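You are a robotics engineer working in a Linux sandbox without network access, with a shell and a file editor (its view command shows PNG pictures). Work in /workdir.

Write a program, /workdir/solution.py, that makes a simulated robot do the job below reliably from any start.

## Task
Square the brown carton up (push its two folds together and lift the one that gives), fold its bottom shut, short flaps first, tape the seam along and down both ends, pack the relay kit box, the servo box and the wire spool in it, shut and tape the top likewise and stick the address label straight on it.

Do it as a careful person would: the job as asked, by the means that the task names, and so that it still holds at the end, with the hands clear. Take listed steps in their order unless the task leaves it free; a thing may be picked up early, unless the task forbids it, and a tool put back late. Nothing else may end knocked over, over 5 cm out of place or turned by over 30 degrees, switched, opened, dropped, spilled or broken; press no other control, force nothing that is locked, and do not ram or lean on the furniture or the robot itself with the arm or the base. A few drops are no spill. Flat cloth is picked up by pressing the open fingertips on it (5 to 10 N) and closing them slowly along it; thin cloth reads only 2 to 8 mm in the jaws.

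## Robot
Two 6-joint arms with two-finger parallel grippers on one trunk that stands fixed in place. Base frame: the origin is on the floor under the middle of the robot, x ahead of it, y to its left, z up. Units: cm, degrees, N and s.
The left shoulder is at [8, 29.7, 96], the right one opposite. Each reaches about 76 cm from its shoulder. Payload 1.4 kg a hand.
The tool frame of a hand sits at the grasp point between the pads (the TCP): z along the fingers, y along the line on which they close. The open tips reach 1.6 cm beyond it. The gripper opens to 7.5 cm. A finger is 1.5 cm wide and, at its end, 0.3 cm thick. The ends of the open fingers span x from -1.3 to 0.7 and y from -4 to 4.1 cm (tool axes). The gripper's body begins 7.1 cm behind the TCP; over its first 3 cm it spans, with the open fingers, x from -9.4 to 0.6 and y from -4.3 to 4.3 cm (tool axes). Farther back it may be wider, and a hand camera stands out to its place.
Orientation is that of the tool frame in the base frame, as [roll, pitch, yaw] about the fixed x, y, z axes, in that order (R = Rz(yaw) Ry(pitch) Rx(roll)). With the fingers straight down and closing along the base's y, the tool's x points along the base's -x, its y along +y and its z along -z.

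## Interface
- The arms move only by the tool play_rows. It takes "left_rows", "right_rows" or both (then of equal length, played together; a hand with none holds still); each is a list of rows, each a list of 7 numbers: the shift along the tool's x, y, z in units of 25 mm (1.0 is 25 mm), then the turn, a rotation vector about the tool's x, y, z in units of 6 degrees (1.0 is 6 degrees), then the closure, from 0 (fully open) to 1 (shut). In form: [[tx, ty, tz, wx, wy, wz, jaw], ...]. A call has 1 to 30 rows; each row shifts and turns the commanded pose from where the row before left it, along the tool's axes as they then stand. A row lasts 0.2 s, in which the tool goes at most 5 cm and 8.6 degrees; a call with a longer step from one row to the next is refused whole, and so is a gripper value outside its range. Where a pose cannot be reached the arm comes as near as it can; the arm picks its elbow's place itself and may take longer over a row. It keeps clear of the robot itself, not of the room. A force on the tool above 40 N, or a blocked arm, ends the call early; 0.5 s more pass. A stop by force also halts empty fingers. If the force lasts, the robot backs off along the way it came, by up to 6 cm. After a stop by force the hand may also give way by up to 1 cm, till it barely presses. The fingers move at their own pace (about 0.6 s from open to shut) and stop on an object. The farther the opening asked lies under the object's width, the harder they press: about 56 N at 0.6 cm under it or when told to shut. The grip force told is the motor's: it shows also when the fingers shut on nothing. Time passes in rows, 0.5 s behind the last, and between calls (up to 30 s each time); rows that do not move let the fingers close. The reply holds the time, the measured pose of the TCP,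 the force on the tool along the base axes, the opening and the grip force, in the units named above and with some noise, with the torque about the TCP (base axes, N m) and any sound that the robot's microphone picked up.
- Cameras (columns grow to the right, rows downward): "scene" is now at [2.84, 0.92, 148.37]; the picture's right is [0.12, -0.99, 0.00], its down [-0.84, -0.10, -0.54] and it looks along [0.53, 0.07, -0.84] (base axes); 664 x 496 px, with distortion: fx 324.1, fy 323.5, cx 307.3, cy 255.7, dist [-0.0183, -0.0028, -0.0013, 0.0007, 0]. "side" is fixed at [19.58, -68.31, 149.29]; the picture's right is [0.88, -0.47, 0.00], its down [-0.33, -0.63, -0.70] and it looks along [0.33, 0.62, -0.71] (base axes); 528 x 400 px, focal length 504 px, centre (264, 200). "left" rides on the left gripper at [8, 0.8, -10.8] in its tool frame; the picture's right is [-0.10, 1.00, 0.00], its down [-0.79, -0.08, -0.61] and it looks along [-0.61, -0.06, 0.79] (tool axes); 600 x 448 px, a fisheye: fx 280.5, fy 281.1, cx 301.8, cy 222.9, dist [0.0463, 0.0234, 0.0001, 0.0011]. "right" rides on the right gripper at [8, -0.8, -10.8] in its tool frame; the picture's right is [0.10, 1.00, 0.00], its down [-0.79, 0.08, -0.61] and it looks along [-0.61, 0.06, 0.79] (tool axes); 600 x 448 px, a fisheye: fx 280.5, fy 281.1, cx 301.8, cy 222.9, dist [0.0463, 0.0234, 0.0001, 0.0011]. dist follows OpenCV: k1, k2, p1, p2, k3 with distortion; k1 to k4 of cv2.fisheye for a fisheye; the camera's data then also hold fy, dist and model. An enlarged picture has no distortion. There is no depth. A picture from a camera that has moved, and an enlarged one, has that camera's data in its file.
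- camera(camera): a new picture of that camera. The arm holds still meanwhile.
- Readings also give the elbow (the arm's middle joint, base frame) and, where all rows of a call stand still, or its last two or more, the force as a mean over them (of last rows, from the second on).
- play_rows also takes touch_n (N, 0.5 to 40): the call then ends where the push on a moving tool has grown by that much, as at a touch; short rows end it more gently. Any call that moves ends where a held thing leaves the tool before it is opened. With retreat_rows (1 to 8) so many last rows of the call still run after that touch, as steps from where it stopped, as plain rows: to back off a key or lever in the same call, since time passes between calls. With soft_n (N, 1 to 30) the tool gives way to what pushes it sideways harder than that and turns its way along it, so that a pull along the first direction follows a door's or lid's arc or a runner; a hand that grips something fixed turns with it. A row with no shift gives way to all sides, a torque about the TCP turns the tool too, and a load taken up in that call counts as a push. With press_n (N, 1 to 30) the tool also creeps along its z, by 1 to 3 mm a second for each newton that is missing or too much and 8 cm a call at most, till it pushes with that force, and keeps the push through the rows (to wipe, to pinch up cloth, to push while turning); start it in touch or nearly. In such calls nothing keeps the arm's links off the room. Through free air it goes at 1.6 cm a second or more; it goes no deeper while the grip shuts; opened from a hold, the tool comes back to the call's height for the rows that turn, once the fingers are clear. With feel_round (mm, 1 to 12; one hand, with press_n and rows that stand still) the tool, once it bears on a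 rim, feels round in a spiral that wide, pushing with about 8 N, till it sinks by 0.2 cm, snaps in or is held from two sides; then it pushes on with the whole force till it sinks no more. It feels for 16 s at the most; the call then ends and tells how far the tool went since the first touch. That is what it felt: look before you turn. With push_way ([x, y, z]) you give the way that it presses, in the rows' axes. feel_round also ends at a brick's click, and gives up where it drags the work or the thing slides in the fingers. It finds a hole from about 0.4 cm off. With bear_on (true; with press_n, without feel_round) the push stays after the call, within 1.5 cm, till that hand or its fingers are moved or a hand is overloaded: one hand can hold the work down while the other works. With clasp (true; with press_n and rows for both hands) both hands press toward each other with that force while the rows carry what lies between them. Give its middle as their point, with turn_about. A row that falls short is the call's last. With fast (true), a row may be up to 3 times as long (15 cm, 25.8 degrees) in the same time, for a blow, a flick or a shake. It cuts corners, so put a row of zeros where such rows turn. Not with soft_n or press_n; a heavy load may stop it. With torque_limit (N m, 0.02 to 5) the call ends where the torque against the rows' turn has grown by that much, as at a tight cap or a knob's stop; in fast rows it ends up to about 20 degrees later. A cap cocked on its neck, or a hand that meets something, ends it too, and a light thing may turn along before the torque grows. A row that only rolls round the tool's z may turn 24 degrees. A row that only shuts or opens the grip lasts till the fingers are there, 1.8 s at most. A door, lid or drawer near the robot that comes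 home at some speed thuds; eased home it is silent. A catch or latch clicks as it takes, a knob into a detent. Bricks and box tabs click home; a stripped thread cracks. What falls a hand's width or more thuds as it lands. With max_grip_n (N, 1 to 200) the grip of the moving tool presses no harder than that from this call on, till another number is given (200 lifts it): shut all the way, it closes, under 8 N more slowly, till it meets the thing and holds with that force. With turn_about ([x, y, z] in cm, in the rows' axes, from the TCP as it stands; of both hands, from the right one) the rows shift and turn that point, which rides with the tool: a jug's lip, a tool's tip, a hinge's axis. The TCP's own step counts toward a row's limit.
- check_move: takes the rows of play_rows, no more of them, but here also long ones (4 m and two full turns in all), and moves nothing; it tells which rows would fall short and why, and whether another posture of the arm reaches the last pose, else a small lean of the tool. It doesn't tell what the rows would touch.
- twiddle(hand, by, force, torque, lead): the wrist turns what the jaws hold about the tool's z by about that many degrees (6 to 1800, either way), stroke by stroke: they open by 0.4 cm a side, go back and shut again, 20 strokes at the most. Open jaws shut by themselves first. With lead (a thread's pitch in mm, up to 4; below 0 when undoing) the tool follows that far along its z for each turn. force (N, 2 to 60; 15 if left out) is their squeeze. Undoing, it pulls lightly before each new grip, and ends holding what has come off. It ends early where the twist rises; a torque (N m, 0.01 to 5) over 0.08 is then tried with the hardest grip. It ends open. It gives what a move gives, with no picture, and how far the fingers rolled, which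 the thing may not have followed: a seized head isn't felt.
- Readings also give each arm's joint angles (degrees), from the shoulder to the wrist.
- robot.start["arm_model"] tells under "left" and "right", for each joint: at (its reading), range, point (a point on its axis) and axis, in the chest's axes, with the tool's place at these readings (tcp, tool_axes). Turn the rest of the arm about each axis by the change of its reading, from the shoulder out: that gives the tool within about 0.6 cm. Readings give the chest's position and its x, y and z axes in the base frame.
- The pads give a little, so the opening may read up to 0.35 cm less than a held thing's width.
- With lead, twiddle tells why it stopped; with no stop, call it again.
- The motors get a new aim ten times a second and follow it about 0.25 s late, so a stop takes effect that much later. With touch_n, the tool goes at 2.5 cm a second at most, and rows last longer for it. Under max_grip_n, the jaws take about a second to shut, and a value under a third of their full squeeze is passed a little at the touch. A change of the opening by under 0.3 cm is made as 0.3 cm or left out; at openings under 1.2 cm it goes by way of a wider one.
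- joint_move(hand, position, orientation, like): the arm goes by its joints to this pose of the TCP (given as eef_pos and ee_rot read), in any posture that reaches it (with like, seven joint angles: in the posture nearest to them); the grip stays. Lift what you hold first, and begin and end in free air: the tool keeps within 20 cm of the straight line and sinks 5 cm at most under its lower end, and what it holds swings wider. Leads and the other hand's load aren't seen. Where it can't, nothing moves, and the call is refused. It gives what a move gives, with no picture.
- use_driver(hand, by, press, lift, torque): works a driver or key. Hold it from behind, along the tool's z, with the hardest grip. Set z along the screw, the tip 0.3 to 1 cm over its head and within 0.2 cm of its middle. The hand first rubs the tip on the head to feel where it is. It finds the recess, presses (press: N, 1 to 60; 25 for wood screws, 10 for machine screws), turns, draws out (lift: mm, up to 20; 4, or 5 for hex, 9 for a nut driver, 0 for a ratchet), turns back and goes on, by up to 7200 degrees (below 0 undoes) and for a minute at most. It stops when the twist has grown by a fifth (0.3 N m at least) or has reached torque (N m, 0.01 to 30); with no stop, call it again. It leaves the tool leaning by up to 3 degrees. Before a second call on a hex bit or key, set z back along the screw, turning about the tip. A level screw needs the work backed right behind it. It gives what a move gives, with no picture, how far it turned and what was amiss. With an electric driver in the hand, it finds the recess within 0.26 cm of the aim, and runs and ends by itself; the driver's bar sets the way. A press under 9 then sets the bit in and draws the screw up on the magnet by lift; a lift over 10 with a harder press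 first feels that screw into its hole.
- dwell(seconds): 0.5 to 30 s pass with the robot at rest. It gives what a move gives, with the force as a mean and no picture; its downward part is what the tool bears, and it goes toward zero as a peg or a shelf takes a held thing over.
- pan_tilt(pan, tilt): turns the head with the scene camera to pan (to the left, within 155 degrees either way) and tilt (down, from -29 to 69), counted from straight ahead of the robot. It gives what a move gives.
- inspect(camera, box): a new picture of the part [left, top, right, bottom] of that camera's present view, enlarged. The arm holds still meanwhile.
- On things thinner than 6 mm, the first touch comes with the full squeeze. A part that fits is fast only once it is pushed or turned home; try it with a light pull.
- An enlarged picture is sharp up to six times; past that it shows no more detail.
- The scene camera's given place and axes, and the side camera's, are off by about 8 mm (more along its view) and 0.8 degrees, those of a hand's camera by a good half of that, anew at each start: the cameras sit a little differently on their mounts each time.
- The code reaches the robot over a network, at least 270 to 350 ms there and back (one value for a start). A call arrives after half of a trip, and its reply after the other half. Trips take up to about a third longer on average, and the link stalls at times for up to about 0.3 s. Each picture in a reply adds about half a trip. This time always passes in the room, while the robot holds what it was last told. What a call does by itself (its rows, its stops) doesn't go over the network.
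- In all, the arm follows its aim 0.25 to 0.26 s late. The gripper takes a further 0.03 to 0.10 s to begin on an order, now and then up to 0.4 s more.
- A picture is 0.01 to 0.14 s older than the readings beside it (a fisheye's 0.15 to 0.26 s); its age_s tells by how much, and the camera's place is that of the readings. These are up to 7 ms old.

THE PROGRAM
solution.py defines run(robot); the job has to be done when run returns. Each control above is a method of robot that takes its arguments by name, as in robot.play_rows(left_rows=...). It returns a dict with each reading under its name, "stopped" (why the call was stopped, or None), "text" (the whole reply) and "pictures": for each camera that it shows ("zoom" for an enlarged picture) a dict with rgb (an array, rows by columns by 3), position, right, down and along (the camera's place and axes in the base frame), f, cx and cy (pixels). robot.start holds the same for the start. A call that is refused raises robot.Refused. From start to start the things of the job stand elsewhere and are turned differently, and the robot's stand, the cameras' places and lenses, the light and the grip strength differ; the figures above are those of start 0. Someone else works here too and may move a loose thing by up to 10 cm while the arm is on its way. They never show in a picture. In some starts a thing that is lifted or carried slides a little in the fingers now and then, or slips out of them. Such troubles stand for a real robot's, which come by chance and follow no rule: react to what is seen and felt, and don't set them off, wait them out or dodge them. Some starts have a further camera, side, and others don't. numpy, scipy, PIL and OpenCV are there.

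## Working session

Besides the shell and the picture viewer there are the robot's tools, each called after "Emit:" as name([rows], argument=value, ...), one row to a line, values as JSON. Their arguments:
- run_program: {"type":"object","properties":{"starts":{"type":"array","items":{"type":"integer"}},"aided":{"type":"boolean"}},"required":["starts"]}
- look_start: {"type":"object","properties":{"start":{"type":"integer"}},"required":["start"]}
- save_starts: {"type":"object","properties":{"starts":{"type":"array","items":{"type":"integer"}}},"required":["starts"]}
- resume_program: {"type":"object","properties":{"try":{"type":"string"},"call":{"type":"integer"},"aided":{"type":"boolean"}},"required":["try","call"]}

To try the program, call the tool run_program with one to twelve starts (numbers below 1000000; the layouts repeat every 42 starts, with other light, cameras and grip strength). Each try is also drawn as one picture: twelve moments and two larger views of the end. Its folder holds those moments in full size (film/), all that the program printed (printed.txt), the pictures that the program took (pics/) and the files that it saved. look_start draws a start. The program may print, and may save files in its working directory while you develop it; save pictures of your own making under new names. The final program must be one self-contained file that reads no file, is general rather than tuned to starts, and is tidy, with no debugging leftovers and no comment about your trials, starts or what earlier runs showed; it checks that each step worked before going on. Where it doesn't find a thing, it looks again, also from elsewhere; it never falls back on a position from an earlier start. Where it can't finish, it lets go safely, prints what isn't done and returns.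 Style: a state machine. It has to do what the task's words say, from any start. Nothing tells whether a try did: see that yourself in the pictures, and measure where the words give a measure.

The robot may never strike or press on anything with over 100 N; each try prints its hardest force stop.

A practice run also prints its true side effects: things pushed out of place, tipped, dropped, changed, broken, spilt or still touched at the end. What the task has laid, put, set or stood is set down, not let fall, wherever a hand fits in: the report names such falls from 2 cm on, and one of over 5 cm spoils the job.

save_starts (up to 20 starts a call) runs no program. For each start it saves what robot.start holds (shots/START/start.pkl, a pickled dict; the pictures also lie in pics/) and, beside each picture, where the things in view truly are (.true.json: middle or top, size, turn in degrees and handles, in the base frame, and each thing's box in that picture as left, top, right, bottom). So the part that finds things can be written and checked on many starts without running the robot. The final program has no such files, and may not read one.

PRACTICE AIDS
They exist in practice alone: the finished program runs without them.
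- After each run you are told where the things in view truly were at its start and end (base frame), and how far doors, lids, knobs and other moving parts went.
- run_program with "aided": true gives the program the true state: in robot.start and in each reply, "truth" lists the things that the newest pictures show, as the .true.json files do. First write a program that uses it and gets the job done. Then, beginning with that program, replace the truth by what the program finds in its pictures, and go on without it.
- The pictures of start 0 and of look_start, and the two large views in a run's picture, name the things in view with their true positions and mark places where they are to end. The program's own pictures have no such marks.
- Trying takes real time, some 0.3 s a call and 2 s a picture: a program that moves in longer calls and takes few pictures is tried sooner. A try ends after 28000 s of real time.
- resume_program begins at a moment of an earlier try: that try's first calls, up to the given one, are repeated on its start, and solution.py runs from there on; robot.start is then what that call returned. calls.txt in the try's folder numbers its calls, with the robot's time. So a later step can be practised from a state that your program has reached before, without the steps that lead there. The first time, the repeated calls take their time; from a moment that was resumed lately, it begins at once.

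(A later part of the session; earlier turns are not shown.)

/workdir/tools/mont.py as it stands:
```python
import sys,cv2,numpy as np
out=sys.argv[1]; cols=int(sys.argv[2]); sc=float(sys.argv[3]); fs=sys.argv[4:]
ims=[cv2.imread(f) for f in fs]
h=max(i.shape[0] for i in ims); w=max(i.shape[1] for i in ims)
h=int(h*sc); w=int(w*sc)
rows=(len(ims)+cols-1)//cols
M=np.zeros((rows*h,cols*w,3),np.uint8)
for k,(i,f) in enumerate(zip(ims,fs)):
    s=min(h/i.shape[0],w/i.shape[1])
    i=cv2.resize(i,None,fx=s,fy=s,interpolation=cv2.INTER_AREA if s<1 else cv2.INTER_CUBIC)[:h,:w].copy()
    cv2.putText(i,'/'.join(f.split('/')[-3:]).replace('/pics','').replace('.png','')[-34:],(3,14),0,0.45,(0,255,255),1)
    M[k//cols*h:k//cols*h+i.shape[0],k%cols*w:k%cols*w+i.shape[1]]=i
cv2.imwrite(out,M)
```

```bash
cd /workdir; cat src/k_job.py
```

```text
# ---------------------------------------------------------------- the job

class Job(Worker):
    """The state machine: each state does one step, checks it and names the next state."""

    def __init__(self, robot):
        super().__init__(robot)
        self.bottom_done, self.packer, self.label_twist, self.pin = False, LEFT, None, None
        self.drags, self.squeezes, self.refolds, self.regrips, self.shifts = 0, 0, 0, 0, Counter()
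        self.to_calibrate = sorted(2 * HANDS)           # each arm has two goes

    def survey(self):
        self.raise_arms()
        shots = self.eyes.calibrate()
        found = {}
        for name, finder in {'carton': find_flat, **FINDERS}.items():
            found[name] = first_found(map(finder, chain(shots, self.views())))
            if found[name] is None:
                raise Failed('the %s is not to be seen' % name)
        self.carton = Carton(found.pop('carton'), 90, 2)
        self.room.places.update(found)
        shot = max(shots, key=lambda shot: shot.axes[2] @ unit(self.carton.centre - shot.origin))
        known = shot.outline(self.room.boxes()[1:] + [self.carton.hull(), PLATE], 1.2)
        self.room.edge = edge = find_edge(shot, self.carton.centre, known)
        left = rz(edge[2])[:2, 1]
        wall = max([place[:2] @ left + 12 for place in found.values()] + [vec(x, 43) @ left for x in (-15, 15)])
        self.room.places['wall'] = np.r_[edge[:2] + wall * left, edge[2]]
        leaflet = find_leaflet(shot, edge, known)
        if leaflet is not None:
            self.room.places['leaflet'] = leaflet
        self.packer = LEFT if np.mean([found[name][1] for name in ITEMS]) > 0 else RIGHT
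        self.raise_arms()
        self.look()
        return 'calibrate'

    def calibrate(self):
        """Measures how far the next arm stands from its readings."""
        if not self.to_calibrate:
            return 'park_gun'
        hand, flat, views = self.to_calibrate.pop(0), self.carton, []
        for pose in plan_sightings(self.room, flat, hand):
            self.arms.travel({hand: pose}, 0, room=4)
            views.append((self.eyes.from_hand(hand), self.arms.reading(hand)))
        self.raise_arms()
        self.look()
        if np.abs(self.carton.points - flat.points).max() > 1:
            self.to_calibrate.insert(0, hand)
            raise Moved('the carton has been moved')
        errors, self.eyes.hand_mounts[hand], good = find_arm_errors(hand, views, self.carton)
        self.arms.set_errors(hand, errors)
        self.to_calibrate = [other for other in self.to_calibrate if other != hand or not good]
        return 'calibrate'

    # -- squaring up

    def park_gun(self):
        """Lays the gun aside, to make room for the carton and ready for the grip that it is used with."""
        parking = plan_gun_parking(self.room, self.carton)
        if parking is not None and self.gun_home is None:
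            self.find('gun')
            self.move_gun(parking)
        return 'square_up'

    def square_up(self):
        flat, room = self.carton, self.room
        if flat.corner > 30:
            return 'stand_up'

        def outlook(carton, landings):
            return weakest(plan_squaring(room, carton), lambda: plan_standing(room, squared(carton), landings))

        plan, here = plan_squaring(room, flat), outlook(flat, 120)
        if not plan or self.drags < 5 and (not here or here.score < 0.3):
            goals = stations(room, flat, SQUARING_PLACE, beside=SQUARING_HANDS)
            for some, landings in ((goals, 3), (goals[:12], 120)):
                _, way = first_good(some, lambda goal: weakest(plan_drag(room, flat, goal), lambda: outlook(goal, landings)), 1.2)
                if way and (not here or way.score > here.score + 0.3):
                    self.drag(way)
                    return 'square_up'
                if here:
                    break
        if not plan:
            raise Failed('there is no room to square the carton up')
        self.lift_fold(plan)
        if self.carton.corner < 30:
            raise Failed('the carton stayed flat')
        return 'stand_up'

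    def lift_fold(self, plan):
        """The carton gives only when both fingertips meet the folds between the two boards.

        So they stand on the table: the left ones shut, the right ones opened till the upper finger is as high as its fold."""
        arms, flat = self.arms, self.carton
        along, R = flat.R[:, 0], {hand: plan.poses[hand][0][1] for hand in HANDS}
        tips = {hand: plan.poses[hand][0][0] + R[hand] @ TIP for hand in HANDS}
        gauge = 1 - ((FOLD_HEIGHT + 0.15 * wrap(-self.squeezes, 3)) / abs(R[RIGHT][2, 1]) - 0.6) / 7.5

        def push(force, tip, down=0):
            forces = {LEFT: 0.9 * force * along - 4 * Z, RIGHT: -force * along - down * Z}
            goals = {hand: pressing(hand, tip_at(at, R[hand]), forces[hand]) for hand, at in ((LEFT, tips[LEFT]), (RIGHT, tip))}
            return arms.play({hand: between(arms.aim[hand], goal, max(4, steps_between(arms.aim[hand], goal, 1.5, 4)))
                              for hand, goal in goals.items()})

        def span():
            return (arms.point(RIGHT) - arms.point(LEFT)) @ along

        arms.travel({hand: tip_at(tips[hand] + 5 * Z, R[hand]) for hand in HANDS}, 1)
        self.still_there()
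        self.squeezes += 1
        arms.grip([RIGHT], gauge)
        for below in (0, 0.8, 0.6):
            arms.follow([{hand: tip_at(tips[hand] - below * Z, R[hand]) for hand in HANDS}], step=0.22)
            tips = {hand: vec(*tips[hand][:2], arms.point(hand)[2]) for hand in HANDS}
        push(0, tips[RIGHT] + 0.45 * Z)
        arms.grip([RIGHT], 1)
        arms.shift(RIGHT, -4.8 * along, step=0.5)
        tips = {hand: vec(*arms.point(hand)[:2], tips[hand][2]) for hand in HANDS}
        push(0, tips[RIGHT] + 1.1 * along + 0.45 * Z)
        arms.grip([RIGHT], gauge)
        push(0, tips[RIGHT] + 1.1 * along, 3)
        fold = tips[RIGHT] + 0.6 * along
        push(8, fold, 3)
        shut = span()
        for force, height in ((13, 0), (15, 1.2), (20, 1.6), (25, 2), (29, 2.4)):
            if not push(force, fold + height * Z) or span() < shut - 3:
                break
        for angle, force in ((22, 18), (33, 12), (45, 7)):
            push(force, fold_arc(flat, fold, [angle])[0])
        opened = span() < shut - 3.2
        if opened:
            for angle, force in ((60, 5), (75, 4), (90, 4), (100, 4), (107, 4)):
                push(force, fold_arc(flat, fold, [angle])[0], 2)
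            arms.wait(12)
        back = fold_arc(flat, fold, (90, 75, 60, 45) if opened else (30, 15, 6))
        arms.follow([{LEFT: tip_at(tips[LEFT], R[LEFT]), RIGHT: tip_at(tip + 0.6 * along, R[RIGHT])} for tip in back], step=1)
        arms.follow([{LEFT: tip_at(tips[LEFT] + 2.5 * (Z - 0.7 * along), R[LEFT]),
                      RIGHT: tip_at(back[-1] + 3 * along + 4 * Z, R[RIGHT])}], step=1.5)
        self.raise_arms()
        self.look(squared(flat), flat)

    def drag(self, plan):
        """Slides the flat carton under two fingertips, making up for what the soft joints leave undone."""
        arms, ahead = self.arms, dict.fromkeys(HANDS, np.zeros(3))

        def above(step, height):
            return {hand: (poses[step][0] + height * Z, poses[step][1]) for hand, poses in plan.poses.items()}

        def pressed(step):
            return {hand: pressing(hand, (p + ahead[hand], R), -7 * Z) for hand, (p, R) in above(step, 0).items()}

        arms.travel(above(0, 4), 1)
        self.still_there()
        self.drags += 1
        arms.follow([above(0, 0.5), pressed(0)], step=0.8)
        goals = {hand: arms.point(hand) + poses[3][0] - poses[0][0] for hand, poses in plan.poses.items()}
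        arms.follow([pressed(step) for step in (1, 2, 3)], step=0.8)
        for _ in range(3):
            ahead = {hand: ahead[hand] + np.clip(goals[hand] - arms.point(hand), -1.5, 1.5) * (X + Y) for hand in HANDS}
            arms.follow([pressed(3)], step=0.5)
        arms.follow([above(3, 0.5), above(3, 4)], step=1)
        self.raise_arms()
        self.look(plan.goal, self.carton)

    def stand_up(self):
        """Tips the lying carton so that its working end is on top."""
        if self.carton.tilt:
            self.by_flaps(self.bring(TIPPING_PLACE, lambda c: plan_standing(self.room, c, 120 if c is self.carton else 3), -0.3))
        else:
            self.look()
        if self.carton.tilt:
            raise Failed('the carton did not stand up')
        return 'pick' if self.bottom_done else 'true_up'

    def true_up(self):
        """Bends the corner creases past square until the tube stays square."""
        for seconds in (4, 15, 30):
            off = self.carton.corner - 90
            if abs(off) < 5:
                break
            corner = WIDEST_CORNER + 3 if off < 0 else 60 - off / 2
            plan = self.bring(FLAP_PLACE, lambda c: plan_shear(self.room, c, corner), 0.3, 60)
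            self.by_flaps(plan, 7, seconds)
        if abs(self.carton.corner - 90) > 9:
            raise Failed('the carton will not stay square')
        return 'fold_short'

    # -- folding and taping

    def fold_short(self):
        """Folds both short flaps in and pinches them against their walls till they set."""
        for _ in range(2):
            if self.carton.flaps[SHORT].min() > 85 or self.carton.flaps[LONG].max() > 30:
                return 'fold_long'
            plan = self.bring(FLAP_PLACE, lambda c: plan_short(self.room, c), 0.7)
            self.approach(plan, 1 - PINCH_OPEN / 7.5)
            self.play(plan, range(1, 5), step=1.2)
            self.arms.grip(HANDS, 1 - PINCH_SHUT / 7.5)
            self.arms.wait(30)
            self.arms.grip(HANDS, 1 - PINCH_OPEN / 7.5)
            self.play(plan, [5], step=1.5)
            self.raise_arms()
            self.look(self.carton.folded(SHORT, 90), refolded=True)
        if self.carton.flaps[SHORT].min() < 75:
            raise Failed('a short flap springs back too far')
        return 'fold_long'

    def fold_long(self):
        """Folds one long flap down and holds it till it sets, while the other hand backs the carton."""
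        enough = 44 - 4 * self.refolds
        if self.carton.flaps[LONG].min() > enough:
            self.refolds = 0
            return 'fetch_gun'
        self.bring(TAPING_PLACE, lambda c: weakest(plan_long(self.room, c), lambda: plan_tape(self.room, c) or Plan(-0.3, None)))
        walls, arms = facing_walls(self.carton, LONG), self.arms
        hand = RIGHT if self.carton.flaps[walls[RIGHT]] <= enough else LEFT
        poses = plan_long(self.room, self.carton).poses
        arc, backing = poses[hand][:6], poses[OTHER[hand]][6]
        off = backing[0] + 2 * self.carton.outward(walls[OTHER[hand]]), backing[1]
        arms.travel({hand: arc[0], OTHER[hand]: off}, 1)
        self.still_there()
        arms.line(OTHER[hand], backing, step=0.7)
        force = vec(0, 4, 0)
        for angle in (*range(0, 91, 10), *[90, 100, 108][:1 + self.refolds]):
            axes = self.carton.folded([walls[hand]], angle).axes[4 + walls[hand]] * vec(1, -1, 1)
            tip = flap_arc(self.carton, walls[hand], [angle], LONG_RADIUS)[0]
            arms.line(hand, pressing(hand, tip_at(tip, arc[0][1]), axes @ force), step=0.6)
            force = np.clip(force + 3.5 * (tip - arms.point(hand)) @ axes, (-5, 2, -3), (5, 20, 6))
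        arms.wait(25)
        arms.line(OTHER[hand], off, step=0.7)
        arms.line(hand, *arc[:0:-1], step=1.2)
        self.raise_arms()
        self.look(self.carton.folded([walls[hand]], 52), refolded=True)
        if self.carton.flaps[walls[hand]] <= enough:
            self.refolds += 1
            raise Failed('a long flap springs back too far')
        return 'fold_long'

    def fetch_gun(self):
        self.find('gun')
        self.bring(TAPING_PLACE, lambda c: plan_tape(self.room, c), 0.3)
        for _ in range(3):
            plan = plan_gun_grasp(self.room, self.carton, self.room.places['gun'], WORK_GRIP)
            if plan and plan.score > 0.6:
                self.take_gun(WORK_GRIP)
                self.arms.line(RIGHT, laden(plan.poses[RIGHT][2], WORK_GRIP), step=1.5)
                return 'tape'
            parking = plan_gun_parking(self.room, self.carton)
            if parking is not None:
                self.move_gun(parking)
        raise Failed('the gun cannot be taken in hand')

    def tape(self):
        """The left hand holds the flaps down while the gun runs up the far end, along the seam and down the near end."""
        arms, plan = self.arms, plan_tape(self.room, self.carton)
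        if not plan:
            raise Failed('there is no room to tape the carton')
        shut, left = self.carton.folded(WALLS, 90), plan.poses[LEFT]
        stroke = Stroke(arms, self.eyes, shut)
        arms.travel({RIGHT: stroke.command(*GUN_COURSE[0])})
        self.check_hold(RIGHT)
        stroke.go(*GUN_COURSE[0])
        if not stroke.sight() and self.regrips < 2:
            self.regrips += 1
            raise Failed('the gun has slipped in the hand')
        self.regrips = 0
        arms.travel({LEFT: left[0]}, 0)
        self.still_there()
        arms.line(LEFT, left[1], step=0.6)
        arms.line(LEFT, left[2], pressing(LEFT, left[2], -18 * Z), step=0.4, jaw=0.35, jaws_over=(0, 0.5))
        if arms.point(LEFT)[2] > shut.on_top(0, 0)[2] + 2:
            raise Failed('the long flaps do not close')
        level = stroke.up_far_end()
        arms.line(LEFT, left[2], left[1], step=0.6)
        arms.line(LEFT, left[3], step=1, jaw=1)
        arms.line(LEFT, pressing(LEFT, left[4], -15 * Z), step=0.5)
        finished = stroke.down_near_end(level)
        arms.line(LEFT, left[4], backed(left[4], 2.5), backed(left[3], 2.5), step=0.6)
        self.raise_arms(LEFT)
        self.set_down(RIGHT)
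        self.raise_arms()
        if taped_share(self.look(shut), self.carton) < 0.9 or not finished:
            self.carton = self.carton.folded(LONG, 60)
            raise Failed('the tape is not laid all along')
        return 'return_gun' if self.bottom_done else 'turn_over'

    def taped_end_up(self):
        return self.carton.tilt == 0 and taped_share(self.look(), self.carton) > 0.4

    def turn_over(self):
        """Lays the carton on its side, open end toward the robot; it may roll on and come to stand on its taped end."""
        if self.taped_end_up():
            self.by_clasp(self.bring(TIPPING_PLACE, lambda c: abs(c.place[2] + 90) < 25 and plan_clasp(self.room, c, c.but(tilt=-90)), 0.7))
        if self.taped_end_up() or self.carton.tilt > 0:
            raise Failed('the carton did not tip over')
        self.carton = self.carton.other_end() if self.carton.tilt else self.carton.but(flaps=self.carton.flaps[::-1])
        self.bottom_done = True
        return 'stand_up'

    # -- packing

    def unpacked(self):
        return next((name for name in ITEMS if name not in self.carton.contents), None)

    def take_item(self, name, plan, grip):
        (hand, poses), = plan.poses.items()
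        self.take_up(hand, name, grip, poses, grip_width(name, grip))
        self.arms.line(hand, poses[2], step=1.5)
        return hand

    def pick(self):
        name, hand = self.unpacked(), self.packer
        if name is None:
            return 'fold_short'
        self.find(name)
        self.carton = self.carton.facing(PACKING_PLACE[hand][2])
        spots = stations(self.room, self.carton, PACKING_PLACE[hand])[:10]
        if self.shifts[name] < 3 and not any(packing_picks(self.room, spot, name, hand) for spot in spots):
            return 'shift' if any_picks(self.room, None, name) else 'nudge'
        if slots_for(self.carton, name)[0, 1] < 0:
            return 'turn_round'
        plan = self.bring(PACKING_PLACE[hand], lambda c: plan_item(self.room, c, name, hand), 0.3)
        self.take_item(name, plan, plan.goal)
        return 'put'

    def turn_round(self):
        """Turns the carton so that the next slot comes to the side away from the packing arm, where the hand has room.

        A carton that is hemmed in is first moved out into the open."""
        room, carton = self.room, self.carton
        ideals = [PACKING_PLACE[self.packer] + angle * Z for angle in (180, -180, 140, -140, 110, -110)]
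        goals = [goal for ideal in ideals for goal in stations(room, carton, ideal, 0)[:4]]
        carry = partial(plan_carry, room, carton)
        plan = (first_good(goals, carry)[1] or first_good([carton.but(place=np.r_[carton.place[:2], ideal[2]]) for ideal in ideals], carry)[1]
                or first_good(sorted(stations(room, carton, carton.place, 0)[:40], key=room.room_to_turn, reverse=True), carry)[1])
        if not plan:
            raise Failed('there is no room to turn the carton round')
        self.by_flaps(plan)
        return 'pick'

    def nudge(self):
        """Slides a thing that is hemmed in out into the open."""
        name = self.unpacked()
        (hand, (above, start, end, off)), = self.bring(PACKING_PLACE[self.packer], lambda c: plan_nudge(self.room, c, name), 0.1).poses.items()
        self.arms.travel({hand: above}, 1)
        self.arms.line(hand, start, pressing(hand, start, -5 * Z), pressing(hand, end, -5 * Z), end, off, step=0.6)
        return 'pick'

    def shift(self):
        """Sets a thing that lies badly for packing down in a better spot."""
        name = self.unpacked()
        plan = self.bring(PACKING_PLACE[self.packer], lambda c: plan_shift(self.room, c, name, self.packer), 0.1)
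        grip, spot = plan.goal
        self.shifts[name] += 1
        self.set_down(self.take_item(name, plan, grip), spot)
        self.raise_arms()
        return 'pick'

    def put(self):
        (hand, (name, grip, _)), = self.held.items()
        plan = plan_put(self.room, self.carton, name, hand, grip)
        if not plan:
            raise Failed('there is no room for the %s in the carton' % name)
        self.approach(plan, None)
        self.check_hold(hand)
        self.play(plan, range(1, 5), step=1)
        self.play(plan, [5], step=0.6)
        self.let_go(hand, self.arms.opening(hand) + LET_GO)
        self.play(plan, range(4, -1, -1), step=1.2)
        return 'check_in'

    def check_in(self):
        """Looks into the carton for the thing that was handled last."""
        name = self.unpacked()
        self.raise_arms()
        seen = find_inside(self.look(), self.carton, name)
        if seen is not None:
            slot = min(slots_for(self.carton, name), key=lambda slot: np.linalg.norm(slot - seen))
            self.carton = self.carton.but(contents={**self.carton.contents, name: slot if np.linalg.norm(slot - seen) < 3.5 else seen})
        return 'pick'

    # -- finishing

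    def return_gun(self):
        self.find('gun')
        aim = home = self.gun_home
        for leeway in (1, 1, 1.3, 1.6):
            place = self.room.places['gun']
            if np.linalg.norm(placed(ROLL, place) - placed(ROLL, home)) < 2.5 * leeway and abs(wrap(place[2] - home[2])) < 14 * leeway:
                return 'peel'
            self.move_gun(aim)
            aim = aim + np.clip(wrap(home - self.room.places['gun']), (-2, -2, -10), (2, 2, 10))
        raise Failed('the gun is not back in its place')

    def peel(self):
        self.find('label')
        plan, arms = self.bring(TAPING_PLACE, lambda c: plan_label(self.room, c), 0.4), self.arms
        arms.travel({LEFT: plan.poses[LEFT][0]}, 0.35)
        self.play(plan, (1, 2), step=0.5)
        arms.grip([LEFT], 1)
        self.play(plan, (3, 4, 5), step=0.5)
        self.label_twist, arms.load[LEFT] = plan.goal, in_tool(Grip(np.zeros(3), plan.goal), LABEL_BALLS)
        return 'stick'

    def stick(self):
        """Lays the label on the carton, pins its far end and lets go of its near end."""
        arms = self.arms
        if self.pin and arms.opening(LEFT) > 0.6:
            return 'smooth'
        plan = plan_stick(self.room, self.carton, self.label_twist)
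        if not plan:
            raise Failed('there is no room to stick the label on')
        left, right = plan.poses[LEFT], plan.poses[RIGHT]
        arms.travel({LEFT: left[0]})
        if find_label(self.eyes.close_up(placed(FEED_HEIGHT * Z, self.room.places['label']), 14)) is not None:
            arms.load[LEFT] = ()
            return 'peel'
        self.still_there()
        arms.line(LEFT, *left[1:5], step=0.5)
        self.pin, arms.load[LEFT] = right[5], ()
        arms.travel({RIGHT: right[4]}, 1)
        arms.line(RIGHT, self.pin, pressing(RIGHT, self.pin, -6 * Z), step=0.5)
        arms.line(LEFT, left[5], step=0.15, jaw=0.84, jaws_over=(0, 1))
        arms.line(LEFT, left[6], step=0.5)
        arms.line(LEFT, left[7], step=2)
        arms.line(RIGHT, self.pin, right[4], step=1)
        return 'smooth'

    def smooth(self):
        """Presses the middle and the near end of the label down."""
        pin, R = self.pin
        for x in (0, -4):
            spot = pin + (x - PINNING[5][0]) * self.carton.R[:, 0], R
            above = spot[0] + 2.5 * Z, R
            self.arms.travel({RIGHT: above}, 1)
            self.arms.line(RIGHT, spot, pressing(RIGHT, spot, -6 * Z), spot, above, step=0.9)
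        return 'check_label'

    def check_label(self):
        self.raise_arms()
        label = find_stuck_label(self.look(), self.carton)
        if label is None:
            raise Failed('the label is not to be seen on the carton')
        print('%s: the label is %.0f degrees off the seam.' % ('Done' if abs(label[2]) < 10 else 'Not done', abs(label[2])))
        return None
```

```bash
cd /workdir; cat src/c_motion.py; cat src/l_run.py
```

```text
# ---------------------------------------------------------------- moving the arms

class Arms:
    """Keeps the commanded poses, plans ways round obstacles and plays them as rows.

    Its poses are true ones: the errors of the arms are added to readings and taken from commands."""

    def __init__(self, robot, obstacles):
        self.robot, self.obstacles, self.reply = robot, obstacles, robot.start
        ARM_ERRORS.update(dict.fromkeys(HANDS, np.zeros(9)))
        self.aim = {hand: self.pose(hand) for hand in HANDS}
        self.jaw = {hand: 0.0 for hand in HANDS}
        self.load = {hand: () for hand in HANDS}
        self.astray = set()                             # hands whose commanded pose is only roughly known
        self.random = np.random.default_rng(0)

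    def reading(self, hand):
        R = Rotation.from_euler('xyz', self.reply[hand + '_ee_rot'], degrees=True).as_matrix()
        return np.array(self.reply[hand + '_eef_pos']), R

    def pose(self, hand):
        return as_true(hand, self.reading(hand), ARM_ERRORS[hand])

    def set_errors(self, hand, errors):
        self.aim[hand] = as_true(hand, as_read(hand, self.aim[hand]), errors)
        ARM_ERRORS[hand] = errors

    def point(self, hand, local=TIP):
        p, R = self.pose(hand)
        return p + R @ local

    def opening(self, hand):
        return self.reply[hand + '_grip_width']

    def balls(self, hand):
        return arm_balls(hand, inverse(hand, *self.pose(hand))[0], self.opening(hand), self.load[hand])

    def play(self, paths, jaws=None, jaws_over=(0, 0), **options):
        """Plays lists of poses for one or both hands; the jaws change over the given share of them.

        Returns whether every row ran."""
        count = max(len(path) for path in paths.values())
        before, rows = dict(self.jaw), {}
        self.jaw.update(jaws or {})
        for hand, path in paths.items():
            path = list(zip(*nearest_pose(hand, inverse(hand, *map(np.array, zip(*path)))[0])))
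            paths[hand] = path = [self.aim[hand]] + path + path[-1:] * (count - len(path))
            jaw = np.interp(np.arange(1, count + 1) / count, np.add(jaws_over, [-1e-6, 0]), [before[hand], self.jaw[hand]])
            told = list(zip(*as_read(hand, tuple(map(np.array, zip(*path))))))
            rows[hand] = [[*map(float, a[1].T @ (b[0] - a[0]) / 2.5), *map(float, rotvec(a[1].T @ b[1]) / 6), float(j)]
                          for a, b, j in zip(told, told[1:], jaw)]
            self.aim[hand] = path[-1]
        for first in range(0, count, 30):
            try:
                self.reply = self.robot.play_rows(**{h + '_rows': r[first:first + 30] for h, r in rows.items()}, **options)
            except self.robot.Refused:
                self.reply = {**self.robot.dwell(seconds=0.5), 'stopped': 'refused'}
            if self.reply['stopped'] or 'out of reach' in self.reply['text']:
                halted = HANDS if self.reply['stopped'] else paths
                self.astray.update(halted)
                self.aim.update({hand: self._stop_on(hand, paths.get(hand), first) for hand in halted})
                return False
        return True

    def _stop_on(self, hand, path, first):
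        """Where on its path the commanded pose of a hand stands after a call that ended early."""
        short = re.search(r'(\w+) hand out of reach.*?row (\d+).*?short by ([\d.]+) cm', self.reply['text'])
        if short and not self.reply['stopped']:
            a, b = path[first + int(short[2]) - 1:][:2]
            lag = float(short[3]) / max(np.linalg.norm(b[0] - a[0]), 0.1) if short[1] == hand else 0
            return [a, *between(a, b, 10)][round(10 * max(1 - lag, 0))]
        return self.pose(hand)

    def follow(self, stations, step=2.5, jaws=None, **options):
        """Goes in straight lines through stations, each a dict of poses for the hands that move."""
        last, paths = dict(self.aim), {hand: [] for hand in stations[0]}
        for station in stations:
            count = max(steps_between(last[hand], station[hand], step, 3 * min(step, 2.5)) for hand in paths)
            for hand in paths:
                paths[hand] += between(last[hand], station[hand], count)
            last = station
        return self.play(paths, jaws, **options)

    def line(self, hand, *poses, jaw=None, **options):
        return self.follow([{hand: pose} for pose in poses], jaws=None if jaw is None else {hand: jaw}, **options)

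    def shift(self, hand, by, **options):
        return self.line(hand, (self.aim[hand][0] + by, self.aim[hand][1]), **options)

    def grip(self, hands, jaw, **options):
        """Opens or shuts the jaws of hands at rest; returns the narrowest opening."""
        for _ in range(2):
            if self.play({hand: [self.aim[hand]] * 4 for hand in hands}, dict.fromkeys(hands, jaw), **options):
                break
        return min(self.opening(hand) for hand in hands)

    def wait(self, seconds):
        self.reply = self.robot.dwell(seconds=seconds)

    def resettle(self, hand):
        """Makes the commanded pose of a hand in free air known again."""
        if hand in self.astray:
            (p, R), q = as_read(hand, self.aim[hand]), inverse(hand, *self.aim[hand])[0] - ARM_ERRORS[hand][:6]
            self.reply = self.robot.joint_move(hand=hand, position=p.tolist(), like=np.insert(q, 2, 0).tolist(),
                                               orientation=Rotation.from_matrix(R).as_euler('xyz', degrees=True).tolist())
            self.astray.discard(hand)

    def travel(self, goals, jaw=None, room=2.0):
        """Takes hands to poses by ways that keep clear of everything: together where they can, else one after the other."""
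        for _ in range(3):
            paths = {hand: self._path(hand, goal, jaw, room) for hand, goal in goals.items()}
            count = max(len(path) for path in paths.values())
            if len(paths) == 2:
                balls = [arm_balls(hand, np.array([inverse(hand, *pose)[0] for pose in path + path[-1:] * (count - len(path))]),
                                   7.5, self.load[hand])[:, ::2] for hand, path in paths.items()]
                if ball_gap(*balls).min() < 4:
                    for hand, goal in goals.items():
                        self.travel({hand: goal}, jaw, room)
                    return
            late = 1 - 2 / max(count, 2)
            if self.play(paths, None if jaw is None else dict.fromkeys(goals, jaw), (late, late)):
                return
            room += 1
        raise Failed('an arm is blocked')

    def _path(self, hand, goal, jaw, room):
        opening = self.opening(hand) if jaw is None else max(self.opening(hand), 7.5 * (1 - jaw))
        end, spare = inverse(hand, *goal)
        if spare < 0:
            raise Failed('a pose is out of reach')
        way, path = self._find_way(hand, inverse(hand, *self.aim[hand])[0], end, opening, room), []
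        for a, b in zip(way, way[1:]):
            count = max(1, int(np.abs(np.radians(b - a) * LEVERS).max() / 6))
            while True:
                poses = list(zip(*forward(hand, np.linspace(a, b, count + 1))[2:]))
                if all(steps_between(u, v, 4.2, 7.7) == 1 for u, v in zip(poses, poses[1:])):
                    break
                count += 1 + count // 6
            path += poses[1:] + poses[-1:]
        return path

    def _find_way(self, hand, start, end, opening, room):
        boxes, other = self.obstacles(), self.balls(OTHER[hand])[TIP_BALLS::2] + vec(0, 0, 0, 1)

        def gaps(q):
            balls = arm_balls(hand, q, opening, self.load[hand])
            own = [body_gap(hand, q, opening), ball_gap(balls, other), outreach(hand, q) - 6]
            return np.stack([gap(balls, [box]) for box in boxes + [PLATE]] + own, -1)

        def sweep(a, b):
            return np.linalg.norm(np.radians(b - a) * LEVERS, axis=-1)

        ends = [(q, gaps(q) - 0.3) for q in (start, end)]

        def free(a, b):
            q = np.linspace(a, b, 2 + int(sweep(a, b) / 1.5))
            need = np.minimum(room, np.minimum(*[g + 0.1 * sweep(e, q)[:, None] for e, g in ends]))
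            return bool((gaps(q) >= need).all())

        if free(start, end):
            return [start, end]
        trees = [[(start, None)], [(end, None)]]
        for attempt in range(1500):
            tree, opposite = trees[attempt % 2], trees[1 - attempt % 2]
            root = tree[self.random.integers(len(tree))][0]
            target = root + self.random.normal(size=6) * vec(1, 1, 1, 1.5, 1.5, 2) * self.random.uniform(3, 25)
            if attempt < 8:
                p, R = forward(hand, tree[0][0])[2:]
                target = inverse(hand, p + (4 + 2 * attempt) * (Z if attempt % 4 < 2 else -R[:, 2]), R)[0]
            target = np.clip(target, *joint_ends(hand, 6))
            target[2], target[4] = max(target[2], 30), np.clip(target[4], 15, 165)
            near = min(tree, key=lambda node: sweep(node[0], target))
            if not free(near[0], target):
                continue
            tree.append((target, near))
            meet = min(opposite, key=lambda node: sweep(node[0], target))
            if free(target, meet[0]):
                way = self._branch(tree[-1])[::-1] + self._branch(meet)
                way = way[::-1] if attempt % 2 else way
                short = [0]
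                while short[-1] < len(way) - 1:
                    here = short[-1]
                    short.append(next(k for k in range(len(way) - 1, here, -1) if k == here + 1 or free(way[here], way[k])))
                return [way[k] for k in short]
        raise Failed('no free way for the %s arm' % hand)

    @staticmethod
    def _branch(node):
        way = []
        while node:
            way.append(node[0])
            node = node[1]
        return way


STEP_BACK = {'tape': 'fetch_gun', 'put': 'check_in', 'nudge': 'pick', 'shift': 'pick', 'turn_round': 'pick', 'fold_long': 'fold_short'}
PATIENCE, MOST_VISITS = 4, 24                           # failures allowed to a state, and how often it may run at all


class Machine:
    """Runs the states. After a failure it brings the hands to safety and starts that state, or the one before, over."""

    def __init__(self, job):
        self.job, self.state, self.upset = job, 'survey', False
        self.failures, self.visits = Counter(), Counter()

    def step(self):
        key = self.state, self.job.bottom_done
        self.visits[key] += 1
        if self.failures[key] >= PATIENCE or self.visits[key] > MOST_VISITS:
            return self.give_up()
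        try:
            if self.upset:
                self.job.recover()
                self.upset = False
            self.state = getattr(self.job, self.state)()
        except Moved as change:
            print('%s: %s' % (self.state, change))
        except Exception as trouble:
            print('%s: %s' % (self.state, trouble))
            self.failures[key] += 1
            self.state, self.upset = STEP_BACK.get(self.state, self.state), True

    def give_up(self):
        print('Not done: the step "%s" and those after it.' % self.state)
        self.state = None
        for action in (self.job.recover, lambda: self.job.arms.grip(HANDS, 0)):
            try:
                action()
            except Exception as trouble:
                print('While letting go: %s' % trouble)


def run(robot):
    machine = Machine(Job(robot))
    while machine.state:
        machine.step()
```

```bash
cd /workdir; cat src/j_worker.py
```

```text
# ---------------------------------------------------------------- what all steps share

RAISED = vec(0, -10, 60, 35, 90, 0)                     # joint angles that leave the table in view
LEANING = vec(20, 40, 35, 10, 90, 0)                    # and such that uncover what lies beside the shoulder
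FINDERS = {'gun': find_gun, 'label': find_label, **{name: lambda shot, name=name: find_item(shot, name) for name in ITEMS}}
Held = namedtuple('Held', 'name grip place')            # the place is where it can be set down


class Worker:
    """Looks at the carton and the things, moves the carton, and takes up and sets down things."""

    def __init__(self, robot):
        self.robot, self.room, self.carton, self.held = robot, Room(), None, {}
        self.gun_home, self.doubted = None, np.zeros(3)
        self.arms = Arms(robot, lambda: self.room.boxes() + (self.carton.panels() if self.carton else []))
        self.eyes = Eyes(robot, self.arms)

    def raise_arms(self, *hands):
        goals = {hand: forward(hand, RAISED)[2:] for hand in hands or HANDS}
        far = {hand: goal for hand, goal in goals.items() if np.linalg.norm(goal[0] - self.arms.aim[hand][0]) > 3}
        if far:
            self.arms.travel(far)
        for hand in goals:
            self.arms.resettle(hand)

    def look(self, *guesses, refolded=False):
        """Finds how the carton stands, close to a guess if it can, else by a search of the table; returns the picture."""
        guesses = guesses or (self.carton,)
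        for attempt in range(4):
            centre = guesses[0].centre
            fit = CartonFit(self.eyes.close_up(centre, 24), centre)
            seen = max((fit.best(guess, guess.loose_flaps(refolded)) for guess in guesses), key=fit.score)
            if fit.doubt(seen) < 0.2 and np.linalg.norm(seen.centre - centre) < 6:
                self.carton = seen
                return fit.shot
            self.raise_arms()
            pan = heading(centre) + (0, 25, -25, 0)[attempt]
            guesses = (seen,) if fit.doubt(seen) < 0.2 else find_carton(self.eyes.turn_head(pan, 57), self.carton) or guesses
        raise Failed('the carton is not to be made out')

    def still_there(self):
        """Looks again when the hands have come near, as the carton may have been moved meanwhile."""
        before = self.carton
        fit = CartonFit(self.eyes.close_up(before.centre, 24), before.centre)
        seen = fit.best(before, rigid=True)
        if np.abs(seen.points - before.points)[WALLS].max() > 1.3 and fit.score(seen) > fit.score(before) + 15:
            self.carton = seen
            raise Moved('the carton has been moved')

    def views(self):
        """Pictures of the table: wide ones from side to side, enlarged ones, and such with an arm out of the way."""
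        for pan in (0, 40, -40):
            yield self.eyes.turn_head(pan, 57)
        for x, y in ((32, 20), (56, 16), (44, -14), (46, -46), (60, 44)):
            yield self.eyes.close_up(vec(x, y, TABLE), 23)
        for hand in (RIGHT, LEFT):
            self.arms.travel({hand: forward(hand, LEANING)[2:]})
            yield self.eyes.turn_head(70 * SIGN[hand], 57)
            yield self.eyes.close_up(vec(16, 55 * SIGN[hand], TABLE), 23)
            self.raise_arms(hand)

    def find(self, name):
        """Looks for a thing where it was last seen, then all round; behind the carton it counts as being where it was."""
        self.raise_arms()
        finder, last = FINDERS[name], self.room.places.get(name)

        def closely(rough):
            return finder(self.eyes.close_up(placed(ROLL * 0.7 if name == 'gun' else 3 * Z, rough), 19 if name == 'gun' else 14))

        place = None if last is None else closely(last)
        hidden = last is not None and self.eyes.view.hides(self.carton.hull(), placed(3 * Z, last))
        if place is None:
            rough = first_found(map(finder, islice(self.views(), 2 if hidden else None)))
            if rough is None and not hidden:
                raise Failed('the %s is not to be seen' % name)
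            place = last if rough is None else first_found((closely(rough), rough))
        self.room.places[name] = place

    def close_look(self, hand, name):
        """How far a thing lies from where it is thought to be, as the hand above it sees it."""
        place = self.room.places[name]
        seen = find_near(self.eyes.from_hand(hand), name, place)
        off = np.zeros(3) if seen is None else seen - place
        if seen is None or np.linalg.norm(off[:2]) > 2.5 or abs(off[2]) > 20:
            doubted, self.doubted = self.doubted, place
            if np.linalg.norm(doubted[:2] - place[:2]) > 1:
                raise Moved('the %s is not where it was' % name)
        return off * (X + Y)

    # -- moving the carton

    def approach(self, plan, jaw):
        self.arms.travel({hand: poses[0] for hand, poses in plan.poses.items()}, jaw)
        self.still_there()

    def play(self, plan, steps, **options):
        return self.arms.follow([{hand: poses[k] for hand, poses in plan.poses.items()} for k in steps], **options)

    def by_flaps(self, plan, pause=None, seconds=0):
        """Takes hold of flaps, goes through the plan and lets go."""
        hands, count, before = list(plan.poses), len(next(iter(plan.poses.values()))), self.carton
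        self.approach(plan, 1 - FLAP_OPEN[bool(before.tilt)] / 7.5)
        self.play(plan, [1], step=1.2)
        if before.tilt:
            self.arms.grip(hands, 0.7)
            self.play(plan, [2], step=0.5, jaws=dict.fromkeys(hands, 0.82), jaws_over=(0, 0.6))
        held = self.arms.grip(hands, 1) > 0.1
        if held:
            self.play(plan, range(2, pause or count - 1), step=1.5)
            if pause:
                self.arms.wait(seconds)
                self.play(plan, range(pause, count - 1), step=1.5)
            self.carton = plan.goal
        self.arms.grip(hands, 0.55)
        self.play(plan, [-1 if held else 0], step=1.5)
        self.raise_arms(*hands)
        self.look(*((self.carton, before) if before.tilt else ()))
        if not held:
            raise Failed('the flap was missed')

    def by_clasp(self, plan):
        """Carries the carton between the fingertips."""
        self.approach(plan, 1)
        self.play(plan, [1], step=0.6)
        courses = [{hand: poses[k] for hand, poses in plan.poses.items()} for k in range(1, len(plan.poses[LEFT]) - 1)]
        force = 9 if self.carton.flaps[4:].min() > 80 or self.carton.flaps[:4].min() > 80 else 4
        self.arms.follow([{hand: pressing(hand, pose, force * unit(poses[OTHER[hand]][0] - pose[0])) for hand, pose in poses.items()}
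                          for poses in courses], step=1)
        before, self.carton = self.carton, plan.goal
        self.play(plan, [-2, -1], step=0.6)
        self.raise_arms()
        self.look(plan.goal, before)

    def bring(self, ideal, plan, good=1.0, spread=30):
        """Takes the carton to a place where `plan` can be done, if it isn't at one, and returns that plan."""
        for attempt in range(4):
            self.carton = self.carton.facing(ideal[2])
            made = plan(self.carton)
            if attempt == 3 or made and made.score >= good:
                break
            move = partial(plan_move, self.room, self.carton)
            goal, way = first_good(stations(self.room, self.carton, ideal, spread), lambda goal: weakest(move(goal), lambda: plan(goal)), good + 0.4)
            if not made and attempt < 2 and (not way or move(goal).score < 0.3):
                halfway = self.carton.toward(self.carton.but(place=ideal), 0.5)
                way = top([way, first_good(stations(self.room, self.carton, halfway.place, 10), move)[1]])
            if not way or made and made.score > way.score - 0.3:
                break
            (self.by_flaps if len(way.poses) == 1 else self.by_clasp)(way)
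            good = min(good, way.score / 2)
        if not made:
            raise Failed('there is no room to work on the carton')
        return made

    # -- taking up and setting down

    def take_up(self, hand, name, grip, poses, width):
        """Goes down through the first two poses and shuts the jaws on a thing of that width."""
        arms = self.arms
        arms.travel({hand: poses[0]}, 0.2 if name == 'gun' else 0)
        off = self.close_look(hand, name)
        arms.line(hand, *[(p + off, R) for p, R in poses[:2]], step=1)
        if not (2 * ITEMS[SPOOL][1][2] if name == SPOOL else width) - 0.7 < arms.grip([hand], 1) < width + 0.7:
            arms.grip([hand], 0)
            arms.line(hand, poses[0], step=1.5)
            raise Failed('the %s was missed' % name)
        self.held[hand] = Held(name, grip, self.room.places.pop(name) + off)
        arms.load[hand] = in_tool(grip, GUN_BALLS + vec(0, 0, 0, 1.5) if name == 'gun' else item_balls(name))

    def let_go(self, hand, opening):
        self.arms.grip([hand], max(0, 1 - opening / 7.5))
        self.arms.load[hand] = ()
        return self.held.pop(hand)

    def check_hold(self, hand):
        if self.arms.opening(hand) < 1:
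            raise Failed('the %s has slipped from the hand' % self.let_go(hand, 7.5).name)

    def take_gun(self, grip):
        place = self.room.places['gun']
        grasp = gun_grasp(place, grip)
        self.take_up(RIGHT, 'gun', grip, [backed(grasp, 7), grasp], 2 * HANDLE[1])
        self.gun_home = place if self.gun_home is None else self.gun_home
        self.arms.line(RIGHT, laden(gun_grasp(self.held[RIGHT].place, grip, 3), grip), step=0.7)

    def lay_gun(self, place):
        """Lowers the gun from just above a place, until the table bears it, and lets go."""
        grip = self.held[RIGHT].grip
        self.arms.line(RIGHT, laden(gun_grasp(place, grip, 2.5), grip), step=1)
        self.check_hold(RIGHT)
        self.arms.line(RIGHT, laden(gun_grasp(place, grip), grip, 0.5), gun_grasp(place, grip, -0.2), step=0.4)
        self.let_go(RIGHT, 6)
        self.room.places['gun'] = place
        self.arms.line(RIGHT, backed(gun_grasp(place, grip), 7), step=1.5)

    def move_gun(self, goal):
        plan = plan_gun_move(self.room, self.carton, self.room.places['gun'], goal)
        if not plan:
            raise Failed('there is no room to move the gun')
        self.take_gun(plan.goal)
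        self.arms.line(RIGHT, *[laden(pose, plan.goal) for pose in plan.poses[RIGHT][2:-2]], step=1.2)
        self.lay_gun(goal)
        self.find('gun')

    def set_down(self, hand, place=None):
        """Sets down what a hand holds, at a place or else where it was taken from."""
        name, grip, home = self.held[hand]
        place = home if place is None else place
        if name == 'gun':
            above = [laden(gun_grasp(place, grip, lift), grip) for lift in (19, 15, 11, 7)]      # high, in case its nose droops
            self.arms.travel({RIGHT: next((pose for pose in above if inverse(RIGHT, *pose)[1] > 5), above[-1])})
            self.lay_gun(place)
        else:
            plan = plan_pick(self.room, self.carton, name, hand, grip, place)
            if not plan:
                raise Failed('there is no room to set the %s down' % name)
            self.arms.travel({hand: plan.poses[hand][2]})
            self.check_hold(hand)
            self.arms.line(hand, plan.poses[hand][1], step=0.7)
            self.let_go(hand, 7.5)
            self.room.places[name] = place
            self.arms.line(hand, plan.poses[hand][0], step=1.5)

    def recover(self):
        """Takes the push off the work, lifts the hands, sets down what they hold and looks at the carton."""
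        arms = self.arms
        low = {hand: arms.pose(hand) for hand in HANDS if arms.balls(hand)[:, 2].min() < TABLE + 24}
        if RIGHT in low and RIGHT in self.held and self.held[RIGHT].name == 'gun':
            low[RIGHT] = laden(low[RIGHT], self.held[RIGHT].grip)
        if low:
            on_flaps = {hand: 0.7 for hand in low if 0.15 < arms.opening(hand) < 0.6}
            arms.follow([low], step=0.7, jaws=on_flaps)
            arms.follow([{hand: (p + 7 * Z, R) for hand, (p, R) in low.items()}], step=1)
        for hand in list(self.held):
            self.check_hold(hand)
            self.set_down(hand)
        self.raise_arms()
        if self.carton:
            self.look(refolded=True)


class Stroke:
    """Runs the gun's roller over the carton: x counts toward its far end and z from its top."""

    def __init__(self, arms, eyes, carton):
        self.arms, self.eyes, self.carton = arms, eyes, carton
        self.side, self.aside, self.heard = 0.0, 0.0, ''        # aside: how far the roller is beside its reading

    def roller(self):
        return self.arms.point(RIGHT, in_tool(WORK_GRIP, ROLLER))

    def sight(self, shut=False):
        """Sees by how much the roller is off the seam beyond what the arm's readings tell; says whether it is near.

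        Once the flaps are held shut it also sees the seam itself, for the carton sways under the hands."""
        shot = self.eyes.close_up(self.roller(), 14)
        self.carton = find_seam(shot, self.carton) if shut else self.carton
        off = find_roller(shot, self.roller(), self.arms.pose(RIGHT)[1] @ WORK_GRIP.R[2])
        if off is not None:
            self.step_aside(self.aside - off @ self.carton.R[:, 1])
        return off is not None and abs(self.aside) < 3.5

    def step_aside(self, by):
        self.side, self.aside = self.side + by, self.aside - by

    def command(self, x, z, steepness, push=(0, 0)):
        pose = laden(gun_pose(self.carton, x, self.side, z, steepness), WORK_GRIP)
        return pressing(RIGHT, pose, self.carton.R @ vec(push[0], 0, push[1]), in_tool(WORK_GRIP, ROLLER))

    def go(self, x, z, steepness, push=(0, 0), step=0.5):
        """Goes there, pushing along x and z with so many newtons, and returns the x and z that it got to."""
        if not self.arms.line(RIGHT, self.command(x, z, steepness, push), step=step):
            raise Failed('the gun is held up')
        self.heard += ''.join(re.findall('heard:.*', self.arms.reply['text']))
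        x, y, z = (self.roller() - self.carton.on_top(0, 0)) @ self.carton.R
        self.side = np.clip(self.side - 0.35 * np.clip(y + self.aside, -1, 1), -4, 4)
        return x, z

    def up_far_end(self):
        """Rolls up the far wall, lifts over its edge and starts along the top; returns the height of the top."""
        for push, shift in ((7, 0), (9, 1.3), (9, -2.6)):
            self.step_aside(shift)
            self.go(15, -TAPE_DOWN, FAR_WALL, step=1)
            self.go(14, -TAPE_DOWN, FAR_WALL)
            x, _ = self.go(12, -TAPE_DOWN, FAR_WALL, (-push, 0))
            if x < 8:
                raise Failed('the roller does not meet the far end')
            wall, _ = self.go(x, -1.4, FAR_WALL, (-push, 0))
            if 'rip' in self.heard:
                break
        else:
            raise Failed('the tape does not stick')
        self.go(wall, -0.3, FAR_WALL, (-5, 0))
        self.go(wall, 0.3, FAR_WALL, (-3, 0))
        self.go(wall + 1, 0.6, FAR_WALL)
        self.go(wall + 1, 2.9, FAR_WALL)
        x, _ = self.go(wall - 0.9, 2.9, FAR_WALL)
        _, z = self.go(2 * wall - 2.2 - x, 1, FAR_WALL - 2, (0, -3))
        z = self.along([wall - 1.6, wall - 3.2], [FAR_WALL - 3, FAR_WALL - 6], z)
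        self.sight(shut=True)
        return self.along((5, 3), (82, FIRST_STRETCH), z)

    def along(self, places, slopes, z):
        """Rolls along the top, each step pressing anew from the height that it has found."""
        for x, steepness in zip(places, slopes):
            _, z = self.go(x, z, steepness, (0, -8), 0.7)
        return z

    def down_near_end(self, z):
        level, edge = self.along(np.linspace(1, -7, 5), np.linspace(FIRST_STRETCH, NEAR_WALL, 6)[1:], z), -7
        for along in np.arange(-8, -16, -0.5):
            x, z = self.go(along, level, NEAR_WALL, (0, -8 if along > -10 else -7))
            edge = x if z > level - 0.25 else edge
            if z < level - 0.8:
                break
        for push, shift in ((7, 0), (9, 1.3), (9, -2.6)):
            self.step_aside(shift)
            self.go(edge - 2.4, level - 2.6, NEAR_WALL)
            self.heard = ''
            wall, _ = self.go(edge - 1.6, level - 2.8, NEAR_WALL, (push, 0))
            self.go(wall, level - 1.5 - TAPE_DOWN, NEAR_WALL, (push, 0))
            if 'rip' in self.heard:
                break
        stuck = 'rip' in self.heard
        for steepness in (40, 48, CUTTING, CUTTING + 8):
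            if self.heard.rfind('snap') <= self.heard.rfind('rip'):
                self.go(wall, level - 1.5 - TAPE_DOWN, steepness, (5, 0))
        for x, z, steepness in GUN_COURSE[-2:]:
            self.go(x, z, steepness, step=1)
        return stuck and self.heard.rfind('snap') > self.heard.rfind('rip')
```

```bash
cd /workdir; ls runs/076_start124/film; ls runs/076_start124/pics | tail -40 | tr '\n' ' '; sed -n 575,600p runs/076_start124/calls.txt | tr '\n' ';'; echo; sed -n 500,535p runs/076_start124/calls.txt | tr '\n' ';'
```

```text
00_0s.png
01_75s.png
02_174s.png
03_367s.png
04_733s.png
05_861s.png
06_1019s.png
07_1328s.png
08_1553s.png
09_1735s.png
10_1851s.png
11_1962s.png
630_right.json 630_right.png 638_scene.json 638_scene.png 639_zoom.json 639_zoom.png 641_zoom.json 641_zoom.png 656_zoom.json 656_zoom.png 692_zoom.json 692_zoom.png 694_scene.json 694_scene.png 695_zoom.json 695_zoom.png 697_right.json 697_right.png 707_zoom.json 707_zoom.png 709_scene.json 709_scene.png 710_zoom.json 710_zoom.png 713_scene.json 713_scene.png 714_zoom.json 714_zoom.png 719_zoom.json 719_zoom.png 726_scene.json 726_scene.png 727_zoom.json 727_zoom.png 729_scene.json 729_scene.png 730_zoom.json 730_zoom.png 743_zoom.json 743_zoom.png 575 1614.9 s joint_move;576 1616.0 s joint_move;577 1616.3 s inspect;578 1619.9 s pan_tilt;579 1620.2 s camera;580 1620.7 s inspect;581 1627.6 s play_rows;582 1627.9 s camera;583 1631.0 s play_rows;584 1632.8 s play_rows;585 1634.9 s play_rows;586 1636.3 s play_rows;587 1643.4 s play_rows;588 1644.4 s play_rows;589 1646.0 s pan_tilt;590 1646.3 s camera;591 1646.8 s inspect;592 1652.2 s play_rows;593 1652.5 s inspect;594 1655.3 s play_rows;595 1661.5 s play_rows;596 1664.3 s play_rows;597 1665.7 s play_rows;598 1669.1 s play_rows;599 1671.6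 s play_rows;600 1673.3 s play_rows;
500 1419.2 s play_rows;501 1425.4 s play_rows;502 1429.6 s play_rows;503 1432.4 s play_rows;504 1434.4 s play_rows;505 1436.2 s play_rows;506 1442.7 s play_rows;507 1443.0 s inspect;508 1446.5 s pan_tilt;509 1446.9 s camera;510 1447.4 s inspect;511 1454.2 s play_rows;512 1454.5 s camera;513 1457.6 s play_rows;514 1459.6 s play_rows;515 1461.6 s play_rows;516 1463.0 s play_rows;517 1470.0 s play_rows;518 1471.2 s play_rows;519 1472.3 s play_rows;520 1473.9 s pan_tilt;521 1474.2 s camera;522 1474.7 s inspect;523 1480.3 s play_rows;524 1480.7 s inspect;525 1484.3 s play_rows;526 1490.5 s play_rows;527 1493.3 s play_rows;528 1494.7 s play_rows;529 1497.9 s play_rows;530 1500.4 s play_rows;531 1502.0 s play_rows;532 1503.4 s play_rows;533 1505.4 s play_rows;534 1507.2 s play_rows;535 1508.9 s play_rows;
```

```bash
cd /workdir; ls runs/076_start124/pics | grep -E '^(5[2-9])' | tr '\n' ' '; python3 tools/mont.py view/m.png 3 0.8 runs/076_start124/film/08_1553s.png runs/076_start124/pics/524_zoom.png runs/076_start124/pics/539_zoom.png runs/076_start124/pics/577_zoom.png runs/076_start124/pics/579_scene.png runs/076_start124/pics/593_zoom.png
```

```text
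530_zoom.json 530_zoom.png 532_scene.json 532_scene.png 533_zoom.json 533_zoom.png 535_right.json 535_right.png 544_scene.json 544_scene.png 545_zoom.json 545_zoom.png 554_zoom.json 554_zoom.png 556_scene.json 556_scene.png 557_zoom.json 557_zoom.png 559_right.json 559_right.png 568_scene.json 568_scene.png 569_zoom.json 569_zoom.png 571_zoom.json 571_zoom.png 586_zoom.json 586_zoom.png [ WARN:0@0.024] global loadsave.cpp:275 findDecoder imread_('runs/076_start124/pics/524_zoom.png'): can't open/read file: check file path/integrity
[ WARN:0@0.024] global loadsave.cpp:275 findDecoder imread_('runs/076_start124/pics/539_zoom.png'): can't open/read file: check file path/integrity
[ WARN:0@0.024] global loadsave.cpp:275 findDecoder imread_('runs/076_start124/pics/577_zoom.png'): can't open/read file: check file path/integrity
[ WARN:0@0.024] global loadsave.cpp:275 findDecoder imread_('runs/076_start124/pics/579_scene.png'): can't open/read file: check file path/integrity
[ WARN:0@0.025] global loadsave.cpp:275 findDecoder imread_('runs/076_start124/pics/593_zoom.png'): can't open/read file: check file path/integrity
Traceback (most recent call last):
  File "/workdir/tools/mont.py", line 4, in <module>
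    h=max(i.shape[0] for i in ims); w=max(i.shape[1] for i in ims)
  File "/workdir/tools/mont.py", line 4, in <genexpr>
    h=max(i.shape[0] for i in ims); w=max(i.shape[1] for i in ims)
          ^^^^^^^
AttributeError: 'NoneType' object has no attribute 'shape'
```

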